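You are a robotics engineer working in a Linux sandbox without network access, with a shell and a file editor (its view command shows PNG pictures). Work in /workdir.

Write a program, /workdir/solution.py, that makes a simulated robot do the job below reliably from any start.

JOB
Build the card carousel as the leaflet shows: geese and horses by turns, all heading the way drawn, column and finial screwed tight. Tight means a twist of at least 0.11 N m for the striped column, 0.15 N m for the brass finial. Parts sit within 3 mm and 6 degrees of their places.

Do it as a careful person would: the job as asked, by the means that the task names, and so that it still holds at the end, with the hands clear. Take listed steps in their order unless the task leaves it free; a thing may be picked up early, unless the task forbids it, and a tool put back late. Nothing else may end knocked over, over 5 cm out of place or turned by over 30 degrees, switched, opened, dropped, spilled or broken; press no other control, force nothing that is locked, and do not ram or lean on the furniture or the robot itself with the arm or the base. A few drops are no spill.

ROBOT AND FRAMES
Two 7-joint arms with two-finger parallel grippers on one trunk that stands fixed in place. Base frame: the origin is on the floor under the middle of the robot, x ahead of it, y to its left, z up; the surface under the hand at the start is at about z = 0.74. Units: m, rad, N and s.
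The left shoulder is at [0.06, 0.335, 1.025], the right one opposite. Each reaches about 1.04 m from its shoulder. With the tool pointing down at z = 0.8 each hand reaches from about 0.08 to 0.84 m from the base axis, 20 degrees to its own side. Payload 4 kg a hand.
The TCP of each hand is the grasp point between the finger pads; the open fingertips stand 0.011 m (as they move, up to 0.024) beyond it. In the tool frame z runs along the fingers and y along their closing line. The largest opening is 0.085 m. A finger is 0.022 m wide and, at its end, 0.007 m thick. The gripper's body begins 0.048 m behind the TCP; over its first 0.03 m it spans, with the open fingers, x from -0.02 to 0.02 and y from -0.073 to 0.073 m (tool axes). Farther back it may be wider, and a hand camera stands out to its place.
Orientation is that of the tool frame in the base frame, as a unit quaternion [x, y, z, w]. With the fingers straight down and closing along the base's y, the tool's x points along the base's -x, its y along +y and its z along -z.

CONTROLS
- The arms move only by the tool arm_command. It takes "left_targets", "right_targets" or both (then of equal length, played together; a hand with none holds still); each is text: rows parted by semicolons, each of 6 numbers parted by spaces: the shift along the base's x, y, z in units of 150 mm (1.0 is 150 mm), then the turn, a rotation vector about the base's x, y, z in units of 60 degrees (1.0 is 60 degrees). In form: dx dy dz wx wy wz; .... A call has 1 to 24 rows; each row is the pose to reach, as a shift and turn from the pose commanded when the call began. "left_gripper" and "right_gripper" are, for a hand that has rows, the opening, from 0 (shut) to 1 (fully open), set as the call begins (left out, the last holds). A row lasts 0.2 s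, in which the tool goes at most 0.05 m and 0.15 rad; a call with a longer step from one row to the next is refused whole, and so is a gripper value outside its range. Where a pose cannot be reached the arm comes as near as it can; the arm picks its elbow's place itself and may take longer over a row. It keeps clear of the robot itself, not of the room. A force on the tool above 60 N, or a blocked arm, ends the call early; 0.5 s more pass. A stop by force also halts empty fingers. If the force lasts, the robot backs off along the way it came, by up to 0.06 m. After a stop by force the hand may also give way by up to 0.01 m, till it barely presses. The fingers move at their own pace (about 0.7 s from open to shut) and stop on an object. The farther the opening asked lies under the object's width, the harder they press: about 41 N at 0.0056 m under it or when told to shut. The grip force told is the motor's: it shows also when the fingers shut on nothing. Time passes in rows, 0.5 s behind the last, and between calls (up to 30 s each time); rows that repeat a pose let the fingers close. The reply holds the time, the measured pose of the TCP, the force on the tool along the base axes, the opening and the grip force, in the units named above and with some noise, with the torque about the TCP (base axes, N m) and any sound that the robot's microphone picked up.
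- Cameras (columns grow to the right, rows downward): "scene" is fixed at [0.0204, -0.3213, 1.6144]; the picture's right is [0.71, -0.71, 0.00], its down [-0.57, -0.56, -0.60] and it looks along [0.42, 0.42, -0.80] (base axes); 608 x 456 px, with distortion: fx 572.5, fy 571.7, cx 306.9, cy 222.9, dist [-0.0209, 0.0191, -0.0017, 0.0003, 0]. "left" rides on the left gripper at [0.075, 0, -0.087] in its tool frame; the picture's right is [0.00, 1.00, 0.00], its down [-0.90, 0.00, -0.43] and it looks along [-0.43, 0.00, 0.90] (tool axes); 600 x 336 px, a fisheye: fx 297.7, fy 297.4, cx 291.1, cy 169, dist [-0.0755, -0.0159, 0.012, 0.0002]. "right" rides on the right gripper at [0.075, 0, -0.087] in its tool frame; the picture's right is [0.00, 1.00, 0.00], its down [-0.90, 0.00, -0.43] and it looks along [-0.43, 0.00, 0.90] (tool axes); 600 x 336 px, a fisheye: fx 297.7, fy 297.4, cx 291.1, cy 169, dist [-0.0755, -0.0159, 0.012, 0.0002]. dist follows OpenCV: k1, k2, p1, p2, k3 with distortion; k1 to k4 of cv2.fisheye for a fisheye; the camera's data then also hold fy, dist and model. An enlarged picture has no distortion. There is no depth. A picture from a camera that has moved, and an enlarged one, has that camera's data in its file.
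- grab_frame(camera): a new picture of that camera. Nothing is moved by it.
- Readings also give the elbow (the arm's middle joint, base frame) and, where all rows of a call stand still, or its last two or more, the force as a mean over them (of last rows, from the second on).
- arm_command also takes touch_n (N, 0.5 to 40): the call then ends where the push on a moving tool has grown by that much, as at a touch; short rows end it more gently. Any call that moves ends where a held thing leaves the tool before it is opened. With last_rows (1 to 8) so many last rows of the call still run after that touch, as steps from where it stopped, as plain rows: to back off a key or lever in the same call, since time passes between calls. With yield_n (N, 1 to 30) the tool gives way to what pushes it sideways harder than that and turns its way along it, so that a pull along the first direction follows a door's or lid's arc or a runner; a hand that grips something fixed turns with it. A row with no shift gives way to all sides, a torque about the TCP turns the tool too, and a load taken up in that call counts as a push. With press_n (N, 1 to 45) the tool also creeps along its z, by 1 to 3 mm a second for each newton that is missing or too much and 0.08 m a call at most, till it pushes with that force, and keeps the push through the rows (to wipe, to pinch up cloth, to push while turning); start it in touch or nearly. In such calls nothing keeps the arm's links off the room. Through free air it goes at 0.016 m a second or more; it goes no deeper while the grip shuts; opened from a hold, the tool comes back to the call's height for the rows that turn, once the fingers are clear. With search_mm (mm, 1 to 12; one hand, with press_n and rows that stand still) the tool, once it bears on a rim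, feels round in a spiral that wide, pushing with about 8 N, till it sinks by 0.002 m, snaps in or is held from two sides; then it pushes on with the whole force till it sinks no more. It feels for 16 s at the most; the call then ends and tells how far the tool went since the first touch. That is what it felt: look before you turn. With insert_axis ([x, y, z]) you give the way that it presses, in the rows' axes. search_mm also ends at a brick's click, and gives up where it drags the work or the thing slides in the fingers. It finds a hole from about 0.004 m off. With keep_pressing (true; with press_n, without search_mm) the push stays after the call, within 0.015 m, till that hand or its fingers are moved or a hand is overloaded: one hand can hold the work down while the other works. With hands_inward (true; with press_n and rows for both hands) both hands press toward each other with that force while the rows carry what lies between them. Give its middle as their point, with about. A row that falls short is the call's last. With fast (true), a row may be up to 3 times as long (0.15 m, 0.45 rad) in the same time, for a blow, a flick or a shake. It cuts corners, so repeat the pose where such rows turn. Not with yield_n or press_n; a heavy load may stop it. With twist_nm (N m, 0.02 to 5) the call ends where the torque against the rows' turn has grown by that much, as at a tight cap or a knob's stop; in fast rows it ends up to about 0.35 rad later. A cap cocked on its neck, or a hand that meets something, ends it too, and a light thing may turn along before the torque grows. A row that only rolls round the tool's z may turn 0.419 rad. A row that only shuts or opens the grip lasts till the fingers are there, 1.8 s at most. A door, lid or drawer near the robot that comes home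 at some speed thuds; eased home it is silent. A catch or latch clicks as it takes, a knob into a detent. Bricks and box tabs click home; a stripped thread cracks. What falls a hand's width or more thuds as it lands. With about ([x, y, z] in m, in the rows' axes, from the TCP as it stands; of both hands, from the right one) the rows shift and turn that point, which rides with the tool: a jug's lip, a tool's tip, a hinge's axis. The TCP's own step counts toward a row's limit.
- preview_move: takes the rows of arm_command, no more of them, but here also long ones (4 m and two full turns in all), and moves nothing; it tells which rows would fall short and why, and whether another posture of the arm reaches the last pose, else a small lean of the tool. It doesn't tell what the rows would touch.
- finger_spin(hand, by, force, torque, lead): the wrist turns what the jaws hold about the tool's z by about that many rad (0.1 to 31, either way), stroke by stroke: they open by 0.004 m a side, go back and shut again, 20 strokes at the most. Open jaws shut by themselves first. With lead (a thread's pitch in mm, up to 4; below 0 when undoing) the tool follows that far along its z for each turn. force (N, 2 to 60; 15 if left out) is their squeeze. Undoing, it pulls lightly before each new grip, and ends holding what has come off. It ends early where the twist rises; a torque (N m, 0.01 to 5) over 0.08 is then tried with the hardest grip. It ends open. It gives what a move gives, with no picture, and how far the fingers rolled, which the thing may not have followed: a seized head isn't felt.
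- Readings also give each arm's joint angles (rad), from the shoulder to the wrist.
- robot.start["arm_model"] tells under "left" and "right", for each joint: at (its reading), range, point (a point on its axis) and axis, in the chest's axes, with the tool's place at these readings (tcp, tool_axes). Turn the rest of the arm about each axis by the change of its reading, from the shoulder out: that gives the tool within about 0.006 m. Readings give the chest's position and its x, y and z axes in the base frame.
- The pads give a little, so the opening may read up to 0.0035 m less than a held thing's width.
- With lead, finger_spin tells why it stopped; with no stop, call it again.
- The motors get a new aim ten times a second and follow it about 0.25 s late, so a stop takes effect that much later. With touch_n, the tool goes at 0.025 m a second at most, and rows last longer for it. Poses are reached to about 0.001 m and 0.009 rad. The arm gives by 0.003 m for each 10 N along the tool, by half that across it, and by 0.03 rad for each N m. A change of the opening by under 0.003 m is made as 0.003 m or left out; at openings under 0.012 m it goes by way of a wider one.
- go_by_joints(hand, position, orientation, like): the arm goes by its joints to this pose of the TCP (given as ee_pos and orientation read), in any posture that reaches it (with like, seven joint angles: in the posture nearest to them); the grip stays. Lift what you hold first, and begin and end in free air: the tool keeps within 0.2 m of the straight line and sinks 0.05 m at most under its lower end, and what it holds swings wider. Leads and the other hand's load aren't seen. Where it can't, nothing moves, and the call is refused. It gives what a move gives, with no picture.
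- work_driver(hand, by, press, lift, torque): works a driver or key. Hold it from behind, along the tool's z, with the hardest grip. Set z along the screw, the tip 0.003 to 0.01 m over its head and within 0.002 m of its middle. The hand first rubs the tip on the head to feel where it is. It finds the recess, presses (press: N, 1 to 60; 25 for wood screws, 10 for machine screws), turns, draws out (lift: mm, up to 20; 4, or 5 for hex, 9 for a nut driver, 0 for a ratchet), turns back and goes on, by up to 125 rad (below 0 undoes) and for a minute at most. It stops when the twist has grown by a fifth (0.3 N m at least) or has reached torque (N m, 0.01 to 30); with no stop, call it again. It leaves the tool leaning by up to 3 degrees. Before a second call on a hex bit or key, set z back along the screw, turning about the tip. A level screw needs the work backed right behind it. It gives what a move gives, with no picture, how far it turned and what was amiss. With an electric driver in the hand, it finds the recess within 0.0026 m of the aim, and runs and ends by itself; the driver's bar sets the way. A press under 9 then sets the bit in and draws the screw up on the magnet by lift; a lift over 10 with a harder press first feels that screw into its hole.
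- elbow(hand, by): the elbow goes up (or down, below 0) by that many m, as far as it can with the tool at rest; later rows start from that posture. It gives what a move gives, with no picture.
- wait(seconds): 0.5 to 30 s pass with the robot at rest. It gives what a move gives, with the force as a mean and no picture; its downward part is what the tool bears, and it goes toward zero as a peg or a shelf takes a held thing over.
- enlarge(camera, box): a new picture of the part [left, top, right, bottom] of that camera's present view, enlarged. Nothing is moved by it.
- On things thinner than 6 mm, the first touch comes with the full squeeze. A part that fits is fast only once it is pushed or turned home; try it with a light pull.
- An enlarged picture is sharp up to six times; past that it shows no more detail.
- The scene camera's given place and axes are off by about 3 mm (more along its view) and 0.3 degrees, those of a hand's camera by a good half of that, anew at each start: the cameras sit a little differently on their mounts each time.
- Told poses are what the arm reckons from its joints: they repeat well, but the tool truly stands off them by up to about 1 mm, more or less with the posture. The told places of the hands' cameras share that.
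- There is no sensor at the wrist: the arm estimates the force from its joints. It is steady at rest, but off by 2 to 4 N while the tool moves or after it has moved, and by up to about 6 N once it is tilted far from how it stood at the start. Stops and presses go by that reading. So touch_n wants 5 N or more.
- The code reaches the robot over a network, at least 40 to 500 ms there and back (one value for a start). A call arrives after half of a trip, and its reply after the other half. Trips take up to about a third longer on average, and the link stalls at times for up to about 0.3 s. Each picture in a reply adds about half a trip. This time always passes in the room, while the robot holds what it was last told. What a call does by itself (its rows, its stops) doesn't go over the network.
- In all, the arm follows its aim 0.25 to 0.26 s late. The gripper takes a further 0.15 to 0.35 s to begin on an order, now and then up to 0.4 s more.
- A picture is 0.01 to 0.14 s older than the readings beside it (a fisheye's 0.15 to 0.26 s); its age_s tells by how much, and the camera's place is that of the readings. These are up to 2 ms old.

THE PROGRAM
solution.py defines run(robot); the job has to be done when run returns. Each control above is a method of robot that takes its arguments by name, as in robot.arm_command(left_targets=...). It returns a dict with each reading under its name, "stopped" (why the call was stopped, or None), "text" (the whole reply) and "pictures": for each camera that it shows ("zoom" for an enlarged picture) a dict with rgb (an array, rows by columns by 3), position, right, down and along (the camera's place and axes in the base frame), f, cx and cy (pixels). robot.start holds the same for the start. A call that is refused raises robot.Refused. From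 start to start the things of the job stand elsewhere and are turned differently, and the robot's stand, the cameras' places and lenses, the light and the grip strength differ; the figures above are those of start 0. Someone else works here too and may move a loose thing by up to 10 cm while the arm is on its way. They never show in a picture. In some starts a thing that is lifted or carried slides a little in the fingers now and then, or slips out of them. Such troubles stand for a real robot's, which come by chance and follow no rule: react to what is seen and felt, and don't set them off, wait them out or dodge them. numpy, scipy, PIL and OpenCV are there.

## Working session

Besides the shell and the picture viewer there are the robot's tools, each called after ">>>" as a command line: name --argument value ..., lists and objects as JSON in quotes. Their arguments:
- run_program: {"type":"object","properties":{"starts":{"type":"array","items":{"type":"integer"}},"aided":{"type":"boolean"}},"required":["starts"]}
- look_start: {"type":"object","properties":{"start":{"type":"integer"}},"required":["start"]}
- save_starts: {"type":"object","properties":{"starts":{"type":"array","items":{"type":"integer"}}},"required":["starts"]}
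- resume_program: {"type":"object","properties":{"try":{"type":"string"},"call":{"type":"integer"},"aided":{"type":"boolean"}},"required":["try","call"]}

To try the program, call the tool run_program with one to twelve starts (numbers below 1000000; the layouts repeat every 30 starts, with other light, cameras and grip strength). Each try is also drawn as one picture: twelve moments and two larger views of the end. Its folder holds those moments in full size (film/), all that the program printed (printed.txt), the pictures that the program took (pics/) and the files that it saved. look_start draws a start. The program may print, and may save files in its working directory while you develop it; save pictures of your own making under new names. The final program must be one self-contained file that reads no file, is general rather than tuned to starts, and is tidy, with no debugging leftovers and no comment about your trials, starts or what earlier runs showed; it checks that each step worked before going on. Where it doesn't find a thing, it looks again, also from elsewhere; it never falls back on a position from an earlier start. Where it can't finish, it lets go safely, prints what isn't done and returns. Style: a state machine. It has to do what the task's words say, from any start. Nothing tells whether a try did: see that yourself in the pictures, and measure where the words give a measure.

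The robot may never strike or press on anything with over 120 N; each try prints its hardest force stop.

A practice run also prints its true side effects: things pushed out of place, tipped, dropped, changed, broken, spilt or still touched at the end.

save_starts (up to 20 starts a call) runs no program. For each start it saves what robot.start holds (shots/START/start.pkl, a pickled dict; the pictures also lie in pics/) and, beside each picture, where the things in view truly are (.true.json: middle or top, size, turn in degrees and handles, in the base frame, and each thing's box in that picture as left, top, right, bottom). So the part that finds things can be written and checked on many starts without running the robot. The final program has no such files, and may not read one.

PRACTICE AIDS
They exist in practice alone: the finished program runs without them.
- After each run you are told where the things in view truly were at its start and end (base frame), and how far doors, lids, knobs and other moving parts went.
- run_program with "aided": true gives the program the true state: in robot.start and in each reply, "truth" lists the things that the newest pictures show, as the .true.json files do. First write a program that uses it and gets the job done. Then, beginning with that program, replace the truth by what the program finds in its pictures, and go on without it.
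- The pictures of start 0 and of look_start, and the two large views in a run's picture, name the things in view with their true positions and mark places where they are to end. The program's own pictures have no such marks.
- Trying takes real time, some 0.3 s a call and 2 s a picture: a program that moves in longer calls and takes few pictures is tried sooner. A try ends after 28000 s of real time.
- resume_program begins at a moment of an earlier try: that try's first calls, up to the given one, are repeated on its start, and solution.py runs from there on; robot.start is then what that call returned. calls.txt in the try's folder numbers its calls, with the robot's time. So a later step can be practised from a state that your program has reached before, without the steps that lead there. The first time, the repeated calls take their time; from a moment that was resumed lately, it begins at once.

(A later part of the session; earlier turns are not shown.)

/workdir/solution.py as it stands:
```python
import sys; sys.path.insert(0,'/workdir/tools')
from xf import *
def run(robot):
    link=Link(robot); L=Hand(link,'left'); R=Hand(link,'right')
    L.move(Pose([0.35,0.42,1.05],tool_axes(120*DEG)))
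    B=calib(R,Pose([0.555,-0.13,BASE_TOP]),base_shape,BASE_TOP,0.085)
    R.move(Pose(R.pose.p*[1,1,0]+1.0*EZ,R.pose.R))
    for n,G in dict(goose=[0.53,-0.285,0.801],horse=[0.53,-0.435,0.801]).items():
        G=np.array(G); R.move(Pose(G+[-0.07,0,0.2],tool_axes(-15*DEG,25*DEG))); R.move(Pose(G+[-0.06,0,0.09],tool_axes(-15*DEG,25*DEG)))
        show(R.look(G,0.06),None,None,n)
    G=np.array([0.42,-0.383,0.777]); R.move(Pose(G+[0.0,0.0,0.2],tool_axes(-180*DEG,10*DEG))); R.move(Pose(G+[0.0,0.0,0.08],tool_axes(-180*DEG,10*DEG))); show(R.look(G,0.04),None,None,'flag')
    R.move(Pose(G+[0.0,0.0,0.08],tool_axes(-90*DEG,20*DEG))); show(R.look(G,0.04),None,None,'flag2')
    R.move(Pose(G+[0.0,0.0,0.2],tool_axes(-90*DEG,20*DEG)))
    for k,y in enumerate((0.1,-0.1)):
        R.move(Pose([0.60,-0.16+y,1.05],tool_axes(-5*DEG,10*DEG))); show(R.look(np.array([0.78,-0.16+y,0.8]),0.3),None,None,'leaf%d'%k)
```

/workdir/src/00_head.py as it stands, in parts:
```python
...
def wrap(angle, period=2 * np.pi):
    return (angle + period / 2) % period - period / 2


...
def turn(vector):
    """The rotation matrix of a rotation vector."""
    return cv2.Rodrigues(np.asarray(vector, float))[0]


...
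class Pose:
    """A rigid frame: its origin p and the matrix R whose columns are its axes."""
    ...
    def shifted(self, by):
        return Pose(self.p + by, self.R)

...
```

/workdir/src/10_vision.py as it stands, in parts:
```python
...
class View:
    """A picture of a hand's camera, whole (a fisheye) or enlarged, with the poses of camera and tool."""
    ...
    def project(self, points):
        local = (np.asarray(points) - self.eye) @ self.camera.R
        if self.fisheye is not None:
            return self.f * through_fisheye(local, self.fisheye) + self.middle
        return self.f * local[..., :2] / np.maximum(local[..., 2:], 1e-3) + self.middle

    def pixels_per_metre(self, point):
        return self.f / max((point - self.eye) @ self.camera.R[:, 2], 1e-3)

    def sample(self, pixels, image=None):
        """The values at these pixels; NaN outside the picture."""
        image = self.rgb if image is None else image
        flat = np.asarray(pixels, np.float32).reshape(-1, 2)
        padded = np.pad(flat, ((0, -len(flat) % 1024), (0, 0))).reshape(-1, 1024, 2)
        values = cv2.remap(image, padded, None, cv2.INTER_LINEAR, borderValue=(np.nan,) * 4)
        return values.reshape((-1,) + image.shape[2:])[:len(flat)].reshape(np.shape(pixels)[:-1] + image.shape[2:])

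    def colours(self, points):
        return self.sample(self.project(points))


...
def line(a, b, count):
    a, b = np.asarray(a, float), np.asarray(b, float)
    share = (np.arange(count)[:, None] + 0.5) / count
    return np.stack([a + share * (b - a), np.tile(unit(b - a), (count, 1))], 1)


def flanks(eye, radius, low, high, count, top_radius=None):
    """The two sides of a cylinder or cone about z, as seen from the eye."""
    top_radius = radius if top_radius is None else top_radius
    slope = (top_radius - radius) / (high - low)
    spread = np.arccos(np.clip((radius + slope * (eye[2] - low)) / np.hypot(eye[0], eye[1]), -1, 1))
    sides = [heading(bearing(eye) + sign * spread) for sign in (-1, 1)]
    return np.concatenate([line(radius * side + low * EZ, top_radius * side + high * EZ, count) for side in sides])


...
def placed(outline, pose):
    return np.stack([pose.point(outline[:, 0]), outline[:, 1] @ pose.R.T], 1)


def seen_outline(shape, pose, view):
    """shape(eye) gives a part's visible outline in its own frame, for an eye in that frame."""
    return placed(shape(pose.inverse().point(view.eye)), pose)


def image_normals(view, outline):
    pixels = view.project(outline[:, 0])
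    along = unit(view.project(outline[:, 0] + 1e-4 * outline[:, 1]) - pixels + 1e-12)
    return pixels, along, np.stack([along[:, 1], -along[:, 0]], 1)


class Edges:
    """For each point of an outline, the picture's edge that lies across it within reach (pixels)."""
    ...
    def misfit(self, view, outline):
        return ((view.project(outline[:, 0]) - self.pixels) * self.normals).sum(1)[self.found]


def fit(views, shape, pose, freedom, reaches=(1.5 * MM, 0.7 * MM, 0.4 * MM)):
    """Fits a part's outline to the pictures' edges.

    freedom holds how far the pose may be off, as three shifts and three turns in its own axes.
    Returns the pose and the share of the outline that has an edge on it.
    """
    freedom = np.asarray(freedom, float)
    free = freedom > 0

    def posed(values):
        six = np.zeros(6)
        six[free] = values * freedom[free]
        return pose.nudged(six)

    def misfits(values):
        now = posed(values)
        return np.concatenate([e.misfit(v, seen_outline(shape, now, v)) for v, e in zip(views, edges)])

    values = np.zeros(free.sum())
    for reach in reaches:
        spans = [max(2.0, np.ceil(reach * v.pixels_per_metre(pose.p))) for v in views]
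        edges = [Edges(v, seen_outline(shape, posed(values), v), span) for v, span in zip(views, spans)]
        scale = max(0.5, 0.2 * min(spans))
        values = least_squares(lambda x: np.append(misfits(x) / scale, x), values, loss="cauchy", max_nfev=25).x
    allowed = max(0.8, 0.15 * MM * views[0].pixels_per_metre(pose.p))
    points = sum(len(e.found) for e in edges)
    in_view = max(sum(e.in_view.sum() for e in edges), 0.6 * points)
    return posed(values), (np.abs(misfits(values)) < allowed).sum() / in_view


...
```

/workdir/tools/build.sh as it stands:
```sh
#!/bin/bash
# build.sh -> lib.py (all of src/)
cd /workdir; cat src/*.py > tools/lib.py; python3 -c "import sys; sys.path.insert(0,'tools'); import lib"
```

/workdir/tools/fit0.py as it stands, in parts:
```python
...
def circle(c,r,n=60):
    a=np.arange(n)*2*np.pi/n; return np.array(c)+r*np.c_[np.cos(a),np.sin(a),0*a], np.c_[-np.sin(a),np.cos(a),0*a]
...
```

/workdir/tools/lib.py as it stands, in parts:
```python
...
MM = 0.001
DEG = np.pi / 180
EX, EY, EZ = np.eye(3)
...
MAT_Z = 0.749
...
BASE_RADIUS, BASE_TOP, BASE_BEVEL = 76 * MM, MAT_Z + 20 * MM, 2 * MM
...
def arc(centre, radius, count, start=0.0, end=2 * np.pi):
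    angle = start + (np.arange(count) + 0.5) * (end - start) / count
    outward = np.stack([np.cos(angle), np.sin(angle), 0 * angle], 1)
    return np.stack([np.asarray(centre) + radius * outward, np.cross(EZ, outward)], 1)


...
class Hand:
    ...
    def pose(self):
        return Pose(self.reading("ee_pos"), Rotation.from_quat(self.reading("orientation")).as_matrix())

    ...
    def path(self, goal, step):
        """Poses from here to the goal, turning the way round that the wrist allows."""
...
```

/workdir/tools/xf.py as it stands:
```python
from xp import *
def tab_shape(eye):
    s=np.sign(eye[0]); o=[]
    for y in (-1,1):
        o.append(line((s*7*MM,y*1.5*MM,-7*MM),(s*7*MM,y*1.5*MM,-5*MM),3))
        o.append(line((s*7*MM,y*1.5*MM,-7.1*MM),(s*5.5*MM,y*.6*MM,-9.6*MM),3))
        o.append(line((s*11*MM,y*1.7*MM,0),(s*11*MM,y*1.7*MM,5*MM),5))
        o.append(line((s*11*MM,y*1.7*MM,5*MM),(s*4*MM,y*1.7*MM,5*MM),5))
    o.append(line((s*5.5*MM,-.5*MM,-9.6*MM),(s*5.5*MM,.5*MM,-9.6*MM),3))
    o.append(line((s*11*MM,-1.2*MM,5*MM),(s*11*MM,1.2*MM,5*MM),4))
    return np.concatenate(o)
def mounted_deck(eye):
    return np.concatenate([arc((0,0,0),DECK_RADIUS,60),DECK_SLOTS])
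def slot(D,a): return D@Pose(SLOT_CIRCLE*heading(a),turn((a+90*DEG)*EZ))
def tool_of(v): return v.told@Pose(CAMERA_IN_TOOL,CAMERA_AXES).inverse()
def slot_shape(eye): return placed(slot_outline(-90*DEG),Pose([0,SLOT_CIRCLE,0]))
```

View /workdir/out/m.png

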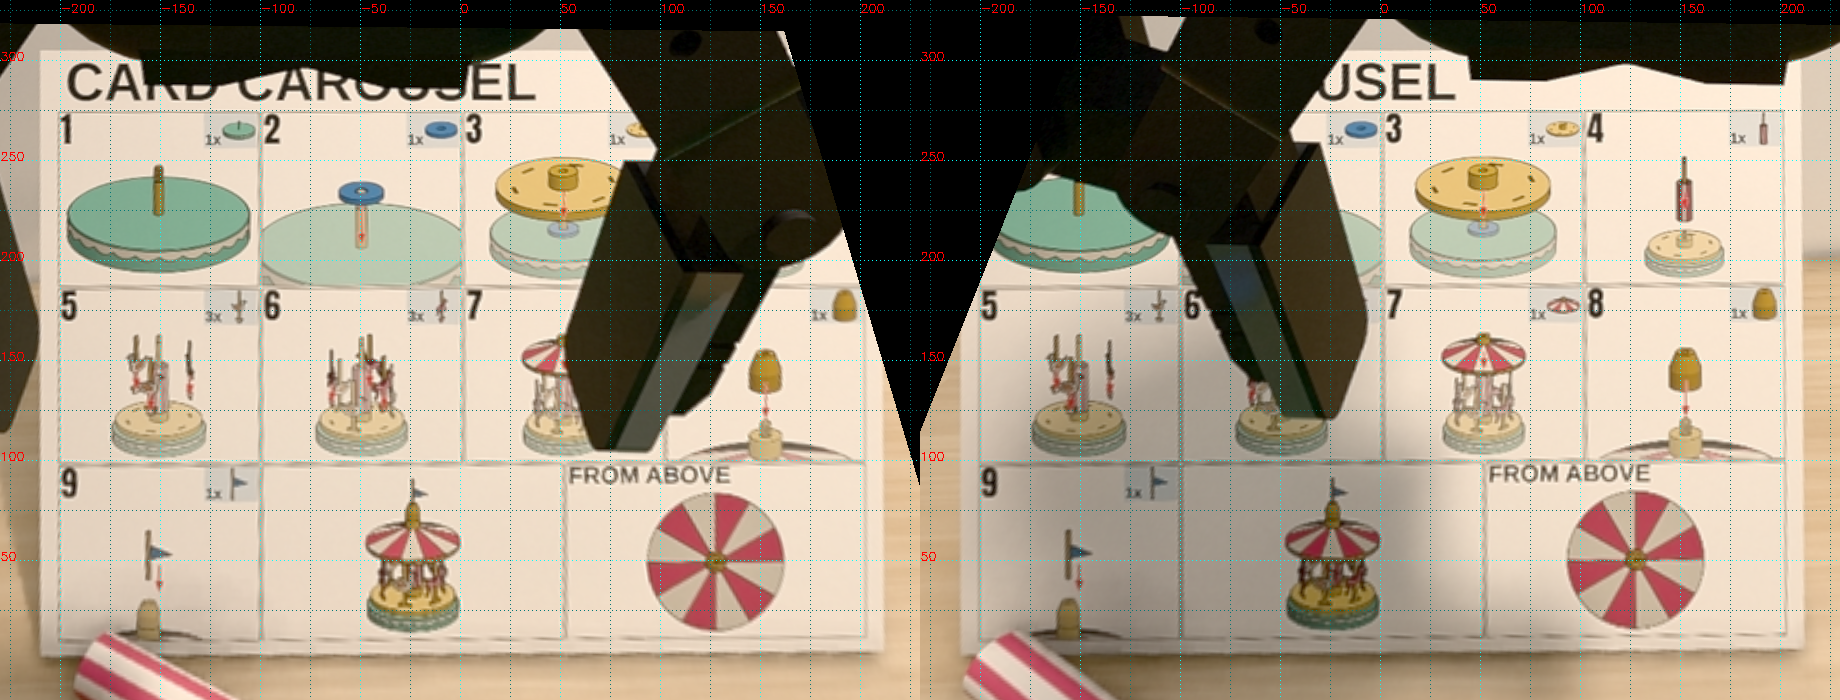

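```bash
cd /workdir
cat > src/15_survey.py <<'E'
# ---------------------------------------------------------------- the survey

WORK_AREA = ((0.13, 0.97), (-0.60, 0.56))
CELL = 2 * MM
MAT_TINT = np.array([-0.23, -0.03])


def above(value, limit, softness=0.05):
    return np.clip(0.5 + (value - limit) / (2 * softness), 0, 1)


def tints(rgb):
    """Lightness, and red and blue against green, all as logarithms."""
    logs = np.log(rgb + 5)
    return logs.mean(-1), logs[..., 0] - logs[..., 1], logs[..., 2] - logs[..., 1]


def colour_cast(views):
    """A camera's colour cast, from the mat: it is the least red thing that fills much of the work area."""
    x, y = np.meshgrid(np.arange(0.25, 0.65, 0.01), np.arange(-0.4, 0.4, 0.01))
    ground = np.stack([x, y, np.full_like(x, MAT_Z)], -1).reshape(-1, 3)
    rgb = np.concatenate([v.colours(ground)[v.sample(v.project(ground), unhidden(v)) > 0.5] for v in views])
    _, red, blue = tints(rgb[rgb.max(1) > 50])
    on_mat = red < np.percentile(red, 25) + 0.1
    return np.array([np.median(red[on_mat]), np.median(blue[on_mat])]) - MAT_TINT


def unhidden(view):
    """1 where a whole picture shows the room, 0 at the open fingers and the dark border."""
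    down, across = np.indices(view.rgb.shape[:2]) - view.middle[::-1, None, None]
    fingers = (down > 0.1 * view.f) & (np.abs(across) > 0.27 * view.f)
    return (~fingers & (np.hypot(across, down) < 0.9 * view.f)).astype(np.float32)


def colour_layers(view, cast):
    """For each colour of the kit, how far each pixel shows it."""
    light, red, blue = tints(view.rgb)
    red, blue = red - cast[0], blue - cast[1]
    lit = above(view.rgb.max(2), 30, 10) * unhidden(view)
    green = above(-red, 0.12) * above(-blue, -0.1) * above(blue, -0.25) * lit
    mat_light = np.median(light[green > 0.5]) if (green > 0.5).any() else 0.0
    layers = {
        "green": green,
        "mint": green * above(light - mat_light - 2.5 * (red - MAT_TINT[0]), 0.38, 0.12),
        "blue": above(blue, 0.12) * above(blue - red, 0.2),
        "red": above(red, 0.42, 0.1) * above(blue, -0.02),
        "pink": above(red, 0.16) * above(blue, -0.08),
        "white": above(-np.abs(red), -0.14) * above(-np.abs(blue), -0.13),
        "wood": above(red, 0.02) * above(-blue, 0.1),
        "yellow": above(red, -0.02) * above(-blue, 0.2) * above(-blue - red, 0.02),
        "gold": above(red, -0.02) * above(-blue, 0.4, 0.12) * above(-blue - red, 0.15),
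    }
    return {name: (layer * lit).astype(np.float32) for name, layer in layers.items()}


class Patch:
    """Points of a part, of which at least a share show one of some colours (or, if not wanted, none of them)."""

    def __init__(self, colours, points, share=1.0, wanted=True):
        self.colours, self.points = colours, np.atleast_2d(points)
        self.share, self.wanted = share, wanted


class Survey:
    """Whole pictures from several places, laid together over the work area at any height."""

    def __init__(self, views, casts):
        self.views = views
        self.layers = [colour_layers(view, cast) for view, cast in zip(views, casts)]
        self.coarse = [np.arange(low, high, 4 * CELL) for low, high in WORK_AREA]
        self.size = tuple(4 * len(axis) for axis in self.coarse)
        self.corner = np.array([low for low, _ in WORK_AREA]) - 1.5 * CELL
        self.lookups, self.maps = {}, {}

    def level(self, colours, z):
        """Maps over x and y of how far these colours are seen at a height, and of what is seen at all."""
        step = int(round((z - MAT_Z) / (4 * MM)))
        if step not in self.lookups:
            x, y = np.meshgrid(*self.coarse, indexing="ij")
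            grid = np.stack([x, y, np.full_like(x, MAT_Z + step * 4 * MM)], -1)
            lookups = [cv2.resize(v.project(grid).astype(np.float32), self.size[::-1]) for v in self.views]
            weights = [cv2.remap(unhidden(v), at, None, cv2.INTER_LINEAR) for v, at in zip(self.views, lookups)]
            self.lookups[step] = lookups, sum(weights)
        lookups, weight = self.lookups[step]
        if (colours, step) not in self.maps:
            shown = sum(cv2.remap(np.minimum(sum(layers[c] for c in colours.split()), 1), at, None, cv2.INTER_LINEAR)
                        for layers, at in zip(self.layers, lookups))
            self.maps[colours, step] = shown / np.maximum(weight, 1)
        return self.maps[colours, step], np.minimum(weight, 1)

    def match(self, patches, pose):
        """A map of how well the patches fit, for every shift of the pose in x and y."""
        total = np.ones(self.size, np.float32)
        for patch in patches:
            shown, seen = np.zeros((2,) + self.size, np.float32)
            for point in pose.point(patch.points):
                offsets = np.round(point[:2] / CELL).astype(int)
                to = tuple(slice(max(-k, 0), n - max(k, 0)) for k, n in zip(offsets, self.size))
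                source = tuple(slice(max(k, 0), n - max(-k, 0)) for k, n in zip(offsets, self.size))
                colour, known = self.level(patch.colours, point[2])
                shown[to] += colour[source]
                seen[to] += known[source]
            share = shown / np.maximum(seen, 0.6 * len(patch.points))
            total *= 0.02 + 0.98 * np.minimum((share if patch.wanted else 1 - share) / patch.share, 1)
        return total

    def search(self, patches, attitudes, count, apart):
        """The best places of a part as (merit, pose), best first; attitudes are poses over the origin."""
        best, which = np.zeros(self.size, np.float32), np.zeros(self.size, int)
        for k, attitude in enumerate(attitudes):
            merit = cv2.GaussianBlur(self.match(patches, attitude), (0, 0), 0.7)
            which[merit > best] = k
            best = np.maximum(best, merit)
        found = []
        for _ in range(count):
            cell = np.unravel_index(best.argmax(), self.size)
            found.append((best[cell], attitudes[which[cell]].shifted(np.append(self.corner + CELL * np.array(cell), 0))))
            cv2.circle(best, (int(cell[1]), int(cell[0])), int(apart / CELL), 0, -1)
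        return found


E
cat > /tmp/t1.py <<'E'
import sys,time; sys.path.insert(0,'/workdir/tools')
from xp import *
import glob
def ring(r,z,n): return arc(z*MM*EZ,r*MM,n)[:,0]
def mm(*p): return np.array(p,float)*MM
def flat(*p): return np.array([(x,0,z) for x,z in p])*MM
def sheet(*p): return np.array([(s*np.sin(30*DEG),-u,s*np.cos(30*DEG)) for u,s in p])*MM
def frame(a,b,z): return np.concatenate([line(mm(*p,z),mm(*q,z),n)[:,0] for p,q,n in [((a,-b),(a,b),8),((-a,-b),(-a,b),8),((-a,b),(a,b),4),((-a,-b),(a,-b),4)]])
def spun(z,step,span=360,R=np.eye(3),mid=np.zeros(3),first=0): return [Pose(z*EZ,turn(a*DEG*EZ)@R)@Pose(-mid) for a in np.arange(first,first+span,step)]
LY=turn(90*DEG*EY)
axis=lambda a,b,n:line(a*MM*EZ,b*MM*EZ,n)[:,0]
def girdle(r,zs,n=4): return np.concatenate([ring(r,z,n) for z in zs])
K={
'base':([Patch('mint',np.concatenate([ring(70,0,16),ring(35,0,4)])),Patch('mint',ring(83,0,16),wanted=False),Patch('gold yellow',axis(10,40,3),.6)],[Pose(BASE_TOP*EZ)],19),
'washer':([Patch('blue',ring(11,0,8)),Patch('blue',ring(22,0,8),wanted=False)],[Pose(z*EZ) for z in (.761,.749)],2),
'deck':([Patch('yellow',np.concatenate([ring(64,0,16),ring(32,0,6)])),Patch('yellow',ring(78,0,16),wanted=False)],[Pose(.759*EZ)],-3),
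'canopy':([Patch('red pink white',np.concatenate([ring(72,-39,16),ring(40,-25,7)])),Patch('red',ring(60,-34,19),.4),Patch('red',ring(86,-42,19),wanted=False),Patch('yellow',ring(8,0,4),.6)],[Pose(.797*EZ)],24),
'finial':([Patch('gold yellow',np.concatenate([ring(7,-20,6),ring(4,-6,3)])),Patch('gold',ring(6,-18,6),.5),Patch('yellow wood',ring(21,-20,10),wanted=False)],[Pose(.776*EZ)],14),
'column':([Patch('red pink white',girdle(8,(-76,-55,-30,-5))),Patch('red',girdle(7,(-70,-40,-10),5),.3),Patch('gold',axis(8,50,6),.6),Patch('red pink',np.concatenate([girdle(32,(-60,-20)),axis(-100,-90,1),axis(14,30,2)]),wanted=False)],
   spun(.759,8,R=LY,mid=mm(0,0,-15.5))+[Pose(.830*EZ)],0),
'goose':([Patch('white',flat((-15,36),(-8,31),(5,33),(8,40),(11.5,52),(12,60)),.7),Patch('gold yellow',flat((0,14),(0,22),(0,58),(0,70),(0,84)),.6),Patch('wood',mm((12,6,0),(-12,6,0),(12,-6,0),(-12,-6,0))),Patch('white pink',flat((-12,60),(-14,70),(14,76)),wanted=False),Patch('white pink wood',ring(30,20,8),.8,wanted=False)],spun(.760,10),0),
'horse':([Patch('pink',flat((-10,40),(-2,36),(7,39),(11,50),(17,53),(-15,26)),.7),Patch('gold yellow',flat((0,14),(0,22),(0,58),(0,70),(0,84)),.6),Patch('wood',mm((12,6,0),(-12,6,0),(12,-6,0),(-12,-6,0))),Patch('white pink',flat((-12,56),(-14,70),(14,76)),wanted=False),Patch('white pink wood',ring(30,20,8),.8,wanted=False)],spun(.760,10),0),
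'flag':([Patch('blue',flat((6,28),(6,33),(12,30.5)),.5),Patch('wood',axis(14,55,5),.6),Patch('wood',ring(8,11,6)),Patch('wood blue',ring(26,11,8),.8,wanted=False)],spun(.749,15),0),
'board':([Patch('green',frame(159,384,0),.9),Patch('green',frame(171,396,0),wanted=False)],spun(.749,1,25,first=-12),0),
'leaflet':([Patch('red',sheet(*[(127+24*np.cos(a),50+24*np.sin(a)) for a in (15+60*np.arange(6))*DEG]),.8),Patch('white wood',sheet(*[(127+24*np.cos(a),50+24*np.sin(a)) for a in (45+60*np.arange(6))*DEG]),.8),Patch('green',sheet((-185,222),(-151,212),(-117,222),(-50,200))),Patch('yellow',sheet((-24,30),(152,143),(30,235),(72,235)),.8)],spun(.740,1,41,first=-20),0),
}
only=sys.argv[1:]
for f in sorted(glob.glob('runs/01[56]_*/survey.pkl')):
    O=pickle.load(open(f,'rb')); T={}
    for o in O:
        for t in o['truth']: T[(t['name'],tuple(np.round(t['centre'],2)))]=t
    T=list(T.values()); g=lambda n:[t for t in T if t['name'].split()[-1]==n]
    V=[View(o['pic'],np.zeros(6)) for o in O]; c=[colour_cast(V[:3])]*3+[colour_cast(V[3:])]*3
    t0=time.time(); S=Survey(V,c); out=f[-13:-11]
    for n,(P,A,dz) in K.items():
        if only and n not in only: continue
        k=3 if n in('goose','horse') else 1
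        F=S.search(P,A,k+1,.03 if n not in('board','leaflet','base','deck','canopy','column') else .07)
        loc={'column':mm(0,0,-15.5),'flag':mm(11.5,0,0),'leaflet':mm(97.5,0,0)}.get(n,np.zeros(3))
        if not g(n): continue
        e=max(min(np.hypot(*(p.point(loc)-t['centre'])[:2]) for t in g(n)) for m,p in F[:k])
        ya=max(abs(wrap(p.yaw-(g(n)[0]['yaw']+(90 if n in('board','leaflet') else 0))*DEG)) for m,p in F[:k])/DEG
        out+=' %s %.2f/%.2f %.0f'%(n[:3],F[k-1][0],F[k][0],e*1000)+(' y%.0f'%ya if n in('goose','horse','flag','board','leaflet') else '')
    print(out,'%.0fs'%(time.time()-t0))
E
tools/build.sh; python3 /tmp/t1.py
```

```text
30 bas 0.69/0.32 4 was 0.84/0.68 2 dec 0.81/0.37 5 can 0.98/0.12 6 fin 0.80/0.77 427 col 0.82/0.48 2 goo 0.39/0.29 4 y10 hor 0.26/0.03 4 y10 fla 0.37/0.08 3 y30 boa 0.99/0.84 3 y0 lea 0.85/0.05 4 y1 4s
31 bas 0.72/0.16 2 was 0.82/0.77 799 dec 0.77/0.50 5 can 0.96/0.24 3 fin 0.85/0.76 1 col 0.74/0.60 3 goo 0.27/0.24 2 y8 hor 0.25/0.10 5 y178 fla 0.61/0.24 5 y32 boa 0.86/0.65 2 y0 lea 0.35/0.02 3 y3 4s
32 bas 0.75/0.13 4 was 0.90/0.82 2 dec 0.98/0.63 1 can 0.97/0.13 2 fin 0.67/0.57 4 col 0.81/0.56 6 goo 0.35/0.25 5 y1 hor 0.36/0.08 12 y179 fla 0.36/0.10 721 y91 boa 0.93/0.82 1 y0 lea 0.10/0.04 5 y1 4s
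33 bas 0.84/0.42 2 was 0.88/0.72 1 dec 0.78/0.46 6 can 0.98/0.13 5 fin 0.78/0.76 532 col 0.78/0.57 1 goo 0.42/0.30 5 y19 hor 0.25/0.05 6 y9 fla 0.55/0.09 2 y1 boa 0.92/0.81 1 y0 lea 0.99/0.05 4 y1 4s
34 bas 0.75/0.15 3 was 0.94/0.52 3 dec 0.99/0.67 3 can 0.96/0.15 2 fin 0.91/0.53 3 col 0.75/0.68 3 goo 0.28/0.26 4 y171 hor 0.31/0.14 5 y179 fla 0.42/0.04 746 y119 boa 0.92/0.88 6 y0 lea 0.07/0.03 272 y19 4s
35 bas 0.66/0.13 2 was 0.91/0.64 3 dec 0.80/0.47 3 can 0.99/0.29 2 fin 0.93/0.91 444 col 0.80/0.67 11 goo 0.46/0.18 2 y12 hor 0.26/0.04 3 y178 fla 0.19/0.08 450 y152 boa 0.86/0.74 1 y0 lea 0.03/0.02 90 y24 3s
36 bas 0.69/0.13 1 was 0.93/0.60 2 dec 0.89/0.50 4 can 0.97/0.15 4 fin 0.90/0.74 418 col 0.81/0.52 19 goo 0.44/0.31 3 y179 hor 0.31/0.10 3 y19 fla 0.46/0.10 6 y1 boa 0.87/0.85 169 y0 lea 0.16/0.06 9 y3 4s
37 bas 0.81/0.16 3 was 0.96/0.14 1 dec 0.99/0.53 2 can 0.98/0.26 4 fin 0.99/0.59 3 col 0.79/0.54 6 goo 0.45/0.37 1 y170 hor 0.36/0.11 2 y170 fla 0.04/0.02 7 y15 boa 0.98/0.87 1 y0 lea 0.07/0.02 4 y0 3s
38 bas 0.89/0.07 2 was 0.93/0.64 1 dec 0.96/0.50 1 can 0.98/0.33 3 fin 0.96/0.90 521 col 0.75/0.55 4 goo 0.41/0.17 5 y179 hor 0.33/0.08 4 y179 fla 0.36/0.16 2 y1 boa 0.93/0.78 1 y0 lea 0.02/0.02 273 y7 4s
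39 bas 0.87/0.24 2 was 0.92/0.74 1 dec 0.93/0.41 4 can 0.99/0.20 4 fin 0.88/0.83 540 col 0.89/0.73 3 goo 0.41/0.30 4 y18 hor 0.21/0.07 3 y2 fla 0.31/0.10 1 y2 boa 0.98/0.82 3 y0 lea 0.83/0.04 4 y0 4s
40 bas 0.85/0.08 2 was 0.89/0.13 3 dec 0.95/0.55 1 can 0.99/0.26 3 fin 0.93/0.91 479 col 0.92/0.68 2 goo 0.35/0.17 1 y16 hor 0.29/0.06 3 y166 fla 0.44/0.02 5 y26 boa 0.87/0.82 1 y0 lea 0.03/0.02 284 y10 4s
41 bas 0.82/0.07 1 was 0.88/0.61 3 dec 0.81/0.51 4 can 0.98/0.23 2 fin 0.97/0.93 530 col 0.77/0.61 4 goo 0.34/0.25 2 y178 hor 0.37/0.06 4 y178 fla 0.14/0.02 445 y92 boa 0.86/0.83 192 y0 lea 0.04/0.02 324 y16 4s
42 bas 0.85/0.09 4 was 0.92/0.69 1 dec 0.61/0.46 6 can 0.99/0.28 1 fin 0.98/0.93 606 col 0.85/0.70 4 goo 0.37/0.23 2 y10 hor 0.29/0.05 2 y10 fla 0.62/0.14 2 y0 boa 0.89/0.74 4 y0 lea 0.02/0.02 2 y0 4s
43 bas 0.26/0.06 1 was 0.69/0.36 1 dec 0.59/0.46 7 can 0.91/0.13 6 fin 0.82/0.69 2 col 0.67/0.56 4 goo 0.46/0.41 711 y20 hor 0.36/0.06 7 y180 fla 0.03/0.02 645 y75 boa 0.92/0.84 1 y0 lea 0.34/0.02 3 y2 4s
```

```bash
cd /workdir
cat > src/00_head.py <<'E'
"""Builds the card carousel of the leaflet, with two arms and their hand cameras.

The program is a state machine with one state for each step of the leaflet. Parts are spotted by
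their colours in wide pictures and measured by their outlines in enlarged ones. A step that does
not work out raises Trouble, and its state is entered again.

Lengths are in metres and angles in radians, in the robot's base frame.
"""
from collections import Counter
from dataclasses import dataclass, field
from enum import Enum
from typing import Callable

import cv2
import numpy as np
from scipy.ndimage import gaussian_filter1d
from scipy.optimize import least_squares
from scipy.spatial.transform import Rotation

MM = 0.001
DEG = np.pi / 180
EX, EY, EZ = np.eye(3)

# The workplace.
TABLE_Z, MAT_Z = 0.740, 0.749
MAT_HALF = np.array([165, 390]) * MM
LEAFLET_HALF_WIDTH, LEAFLET_LENGTH, LEAFLET_LEAN = 210 * MM, 305 * MM, 30 * DEG
HOLDER_TOP = MAT_Z + 11 * MM

# The kit.
BASE_RADIUS, BASE_HEIGHT, BASE_BEVEL = 76 * MM, 20 * MM, 2 * MM
SHAFT_RADIUS, SHAFT_BEVEL, SPINDLE_LENGTH, BORE_RADIUS = 4 * MM, 1 * MM, 43 * MM, 4.5 * MM
WASHER_RADIUS, WASHER_HEIGHT = 16 * MM, 4 * MM
DECK_RADIUS, DECK_HEIGHT, DECK_HUB_RADIUS, DECK_HUB_HEIGHT = 70 * MM, 10 * MM, 15 * MM, 16 * MM
SLOT_CIRCLE, SLOT_LENGTH, SLOT_WIDTH = 52 * MM, 14.6 * MM, 3.3 * MM
COLUMN_RADIUS, COLUMN_HEIGHT, ROD_LENGTH = 15 * MM, 81 * MM, 50 * MM
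CANOPY_RADIUS, CANOPY_RIM, CANOPY_HEIGHT = 78 * MM, 6 * MM, 48 * MM
CANOPY_HUB_RADIUS, CANOPY_HUB_HEIGHT = 12 * MM, 14 * MM
FINIAL_RADIUS, FINIAL_WAIST, FINIAL_HEIGHT = 12 * MM, 14 * MM, 27 * MM
FINIAL_TOP_RADIUS, FINIAL_BORE = 7 * MM, 2.75 * MM
FIGURE_HEIGHT, FIGURE_THICKNESS, TAB_LENGTH = 92 * MM, 3 * MM, 9.6 * MM
FLAG_RADIUS, FLAG_LENGTH = 2.5 * MM, 57 * MM

# Heights in the finished carousel.
BASE_TOP = MAT_Z + BASE_HEIGHT
SPINDLE_TOP = BASE_TOP + SPINDLE_LENGTH
DECK_TOP = BASE_TOP + WASHER_HEIGHT + DECK_HEIGHT
COLUMN_TOP = DECK_TOP + DECK_HUB_HEIGHT + 0.5 * MM + COLUMN_HEIGHT
ROD_TOP = COLUMN_TOP + ROD_LENGTH
CANOPY_TOP = COLUMN_TOP + 38 * MM
FINIAL_TOP = CANOPY_TOP + FINIAL_HEIGHT
FLAG_DEPTH = 10 * MM
THREAD_LENGTH = 3.5 * MM

# The robot.
SHOULDER = {"left": np.array([0.06, 0.335, 1.025]), "right": np.array([0.06, -0.335, 1.025])}
UPPER_ARM, FOREARM, WRIST_TO_TCP = 0.4207, 0.3144, 0.3095
FULL_OPENING, FINGER_WIDTH = 85 * MM, 22 * MM


class Trouble(Exception):
    """A step did not work out."""


# ---------------------------------------------------------------- geometry

def unit(v):
    return np.asarray(v, float) / np.linalg.norm(v, axis=-1, keepdims=True)


def dot(a, b):
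    return (a * b).sum(-1)


def heading(angle):
    """The level unit vector at this angle from the base's x."""
    return np.array([np.cos(angle), np.sin(angle), 0.0])


def bearing(v):
    return np.arctan2(v[1], v[0])


def wrap(angle, period=2 * np.pi):
    return (angle + period / 2) % period - period / 2


def angle_about(axis, a, b):
    """The angle from a to b, both square to the axis."""
    return np.arctan2(dot(np.cross(a, b), axis), dot(a, b))


def at_height(point, z):
    return np.array([point[0], point[1], z])


def level_distance(a, b):
    return np.hypot(a[0] - b[0], a[1] - b[1])


def turn(vector):
    """The rotation matrix of a rotation vector."""
    return cv2.Rodrigues(np.asarray(vector, float))[0]


def turn_vector(matrix):
    return Rotation.from_matrix(matrix).as_rotvec()


def turn_onto(a, b):
    """The least rotation that takes direction a to direction b."""
    axis = np.cross(unit(a), unit(b))
    sine = np.linalg.norm(axis)
    return turn(axis / max(sine, 1e-12) * np.arctan2(sine, unit(a) @ unit(b)))


def tool_axes(yaw, tilt=0.0):
    """Fingers down, camera towards the robot; leant by tilt to the camera's side, then yawed."""
    return turn(yaw * EZ) @ turn(-tilt * EY) @ np.diag([-1.0, 1.0, -1.0])


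def degrees(start, stop, step):
    return np.arange(start, stop, step) * DEG


class Pose:
    """A rigid frame: its origin p and the matrix R whose columns are its axes."""

    def __init__(self, p, R=np.eye(3)):
        self.p, self.R = np.array(p, float), np.array(R, float)

    def __matmul__(self, other):
        return Pose(self.point(other.p), self.R @ other.R)

    def point(self, local):
        return self.p + np.asarray(local, float) @ self.R.T

    def inverse(self):
        return Pose(-self.R.T @ self.p, self.R.T)

    def shifted(self, by):
        return Pose(self.p + by, self.R)

    def turned(self, vector, pivot):
        rotation = turn(vector)
        return Pose(pivot + rotation @ (self.p - pivot), rotation @ self.R)

    def nudged(self, six):
        """Shifted and turned a little in its own axes."""
        return self @ Pose(six[:3], turn(six[3:]))

    def erect(self):
        """Turned the least way that makes z point up."""
        return Pose(self.p, turn_onto(self.R[:, 2], EZ) @ self.R)

    @property
    def lean(self):
        return np.arccos(np.clip(self.R[2, 2], -1, 1))

    @property
    def yaw(self):
        return bearing(self.R[:, 1]) - np.pi / 2


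CAMERA = Pose([0.075, 0.0, -0.0877], np.array([[0, 1, 0], [-0.9028, 0, -0.43], [-0.43, 0, 0.9028]]).T)


E
python3 - <<'E'
s=open('/workdir/src/10_vision.py').read()
i=s.index('def fit(')
s=s[:i]+'''def fit(view, shape, pose, freedom, frame=None):
    """Fits a part's outline to the picture's edges.

    freedom holds how far the pose may be off, as three shifts and three turns in the frame's axes
    and about its origin. Returns the pose and the share of the outline that has an edge on it.
    """
    frame = frame or Pose(pose.p)
    freedom = np.asarray(freedom, float)
    free = freedom > 0
    in_frame = frame.inverse() @ pose

    def posed(values):
        six = np.zeros(6)
        six[free] = values * freedom[free]
        return frame.nudged(six) @ in_frame

    def misfits(values):
        return edges.misfit(view, placed(outline, posed(values)))

    values, scale = np.zeros(free.sum()), view.pixels_per_metre(pose.p)
    for reach in (1.5 * MM, 0.7 * MM, 0.4 * MM):
        span = max(2.0, np.ceil(reach * scale))
        outline = shape(posed(values).inverse().point(view.eye))
        edges = Edges(view, placed(outline, posed(values)), span)
        values = least_squares(lambda x: np.append(misfits(x) / max(0.5, 0.2 * span), x), values,
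                               loss="cauchy", max_nfev=25).x
    on_edge = np.abs(misfits(values)) < max(0.9, 0.2 * MM * scale)
    return posed(values), on_edge.sum() / max(edges.in_view.sum(), 0.6 * len(outline))


def grid(step, *spans):
    """Shifts on a grid that reaches to either side along each of the spanning vectors."""
    shifts = np.zeros((1, 3))
    for span in spans:
        count = round(np.linalg.norm(span) / step)
        shifts = (shifts[:, None] + np.arange(-count, count + 1)[:, None] * step * unit(span)).reshape(-1, 3)
    return shifts


def slide(view, shape, poses, step, spans, blank=None):
    """Shifts a part's outline from each of the poses over a grid, to where it lies best on the edges.

    blank is a further outline, on which no edges should lie.
    """
    blur = max(1.0, 0.5 * step * view.pixels_per_metre(poses[0].p))
    smooth = cv2.GaussianBlur(np.sqrt(view.rgb + 8), (0, 0), blur)
    across, down = (cv2.Sobel(smooth, cv2.CV_32F, dx, 1 - dx) * blur / 8 for dx in (1, 0))
    shifts = grid(step, *spans)

    def on_edges(outline):
        normals = image_normals(view, outline)[2]
        pixels = view.project(outline[:, 0] + shifts[:, None])
        slope = view.sample(pixels, across) * normals[:, :1] + view.sample(pixels, down) * normals[:, 1:]
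        strength = np.nan_to_num(np.linalg.norm(slope, axis=2))
        return (strength / (strength + 0.3)).mean(1)

    scores = np.array([on_edges(seen_outline(shape, pose, view))
                       - (0.4 * on_edges(seen_outline(blank, pose, view)) if blank else 0) for pose in poses])
    which, where = np.unravel_index(scores.argmax(), scores.shape)
    return poses[which].shifted(shifts[where])


'''
s=s.replace('''def flanks(''','''def polygon(corners, spacing):
    """The edges from corner to corner."""
    return np.concatenate([line(a, b, max(1, int(np.linalg.norm(b - a) / spacing)))
                           for a, b in zip(corners[:-1], corners[1:])])


def flanks(''')
s=s.replace('''    top_radius = radius if top_radius is None else top_radius
    slope = (top_radius - radius) / (high - low)
    spread = np.arccos(np.clip((radius + slope * (eye[2] - low)) / np.hypot(eye[0], eye[1]), -1, 1))
    sides = [heading(bearing(eye) + sign * spread) for sign in (-1, 1)]
    return np.concatenate([line(radius * side + low * EZ, top_radius * side + high * EZ, count) for side in sides])
''','''    off_axis = np.hypot(eye[0], eye[1])
    if off_axis < radius + 0.1 * abs(eye[2] - high):
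        return np.zeros((0, 2, 3))
    sides = [radius * heading(bearing(eye) + sign * np.arccos(radius / off_axis)) for sign in (-1, 1)]
    return np.concatenate([line(side + low * EZ, side + high * EZ, count) for side in sides])
''').replace('def flanks(eye, radius, low, high, count, top_radius=None):','def flanks(eye, radius, low, high, count):').replace('The two sides of a cylinder or cone about z, as seen from the eye.','The two sides of a cylinder about z, as seen from the eye; none if it is seen end on.')
open('/workdir/src/10_vision.py','w').write(s)
E
sed -n 1,200p src/10_vision.py | grep -n "def \|class "
```

```text
5:def through_fisheye(local, distortion):
12:class View:
15:    def __init__(self, picture, mount_error):
25:    def set_mount(self, mount_error):
29:    def project(self, points):
35:    def pixels_per_metre(self, point):
38:    def sample(self, pixels, image=None):
46:    def colours(self, points):
53:def arc(centre, radius, count, start=0.0, end=2 * np.pi):
59:def line(a, b, count):
65:def polygon(corners, spacing):
71:def flanks(eye, radius, low, high, count):
80:def facing_arc(eye, z, radius, count, far=False, half_span=75 * DEG):
86:def placed(outline, pose):
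90:def seen_outline(shape, pose, view):
95:def image_normals(view, outline):
101:class Edges:
104:    def __init__(self, view, outline, reach):
122:    def misfit(self, view, outline):
126:def fit(view, shape, pose, freedom, frame=None):
137:    def posed(values):
142:    def misfits(values):
156:def grid(step, *spans):
165:def slide(view, shape, poses, step, spans, blank=None):
175:    def on_edges(outline):
```

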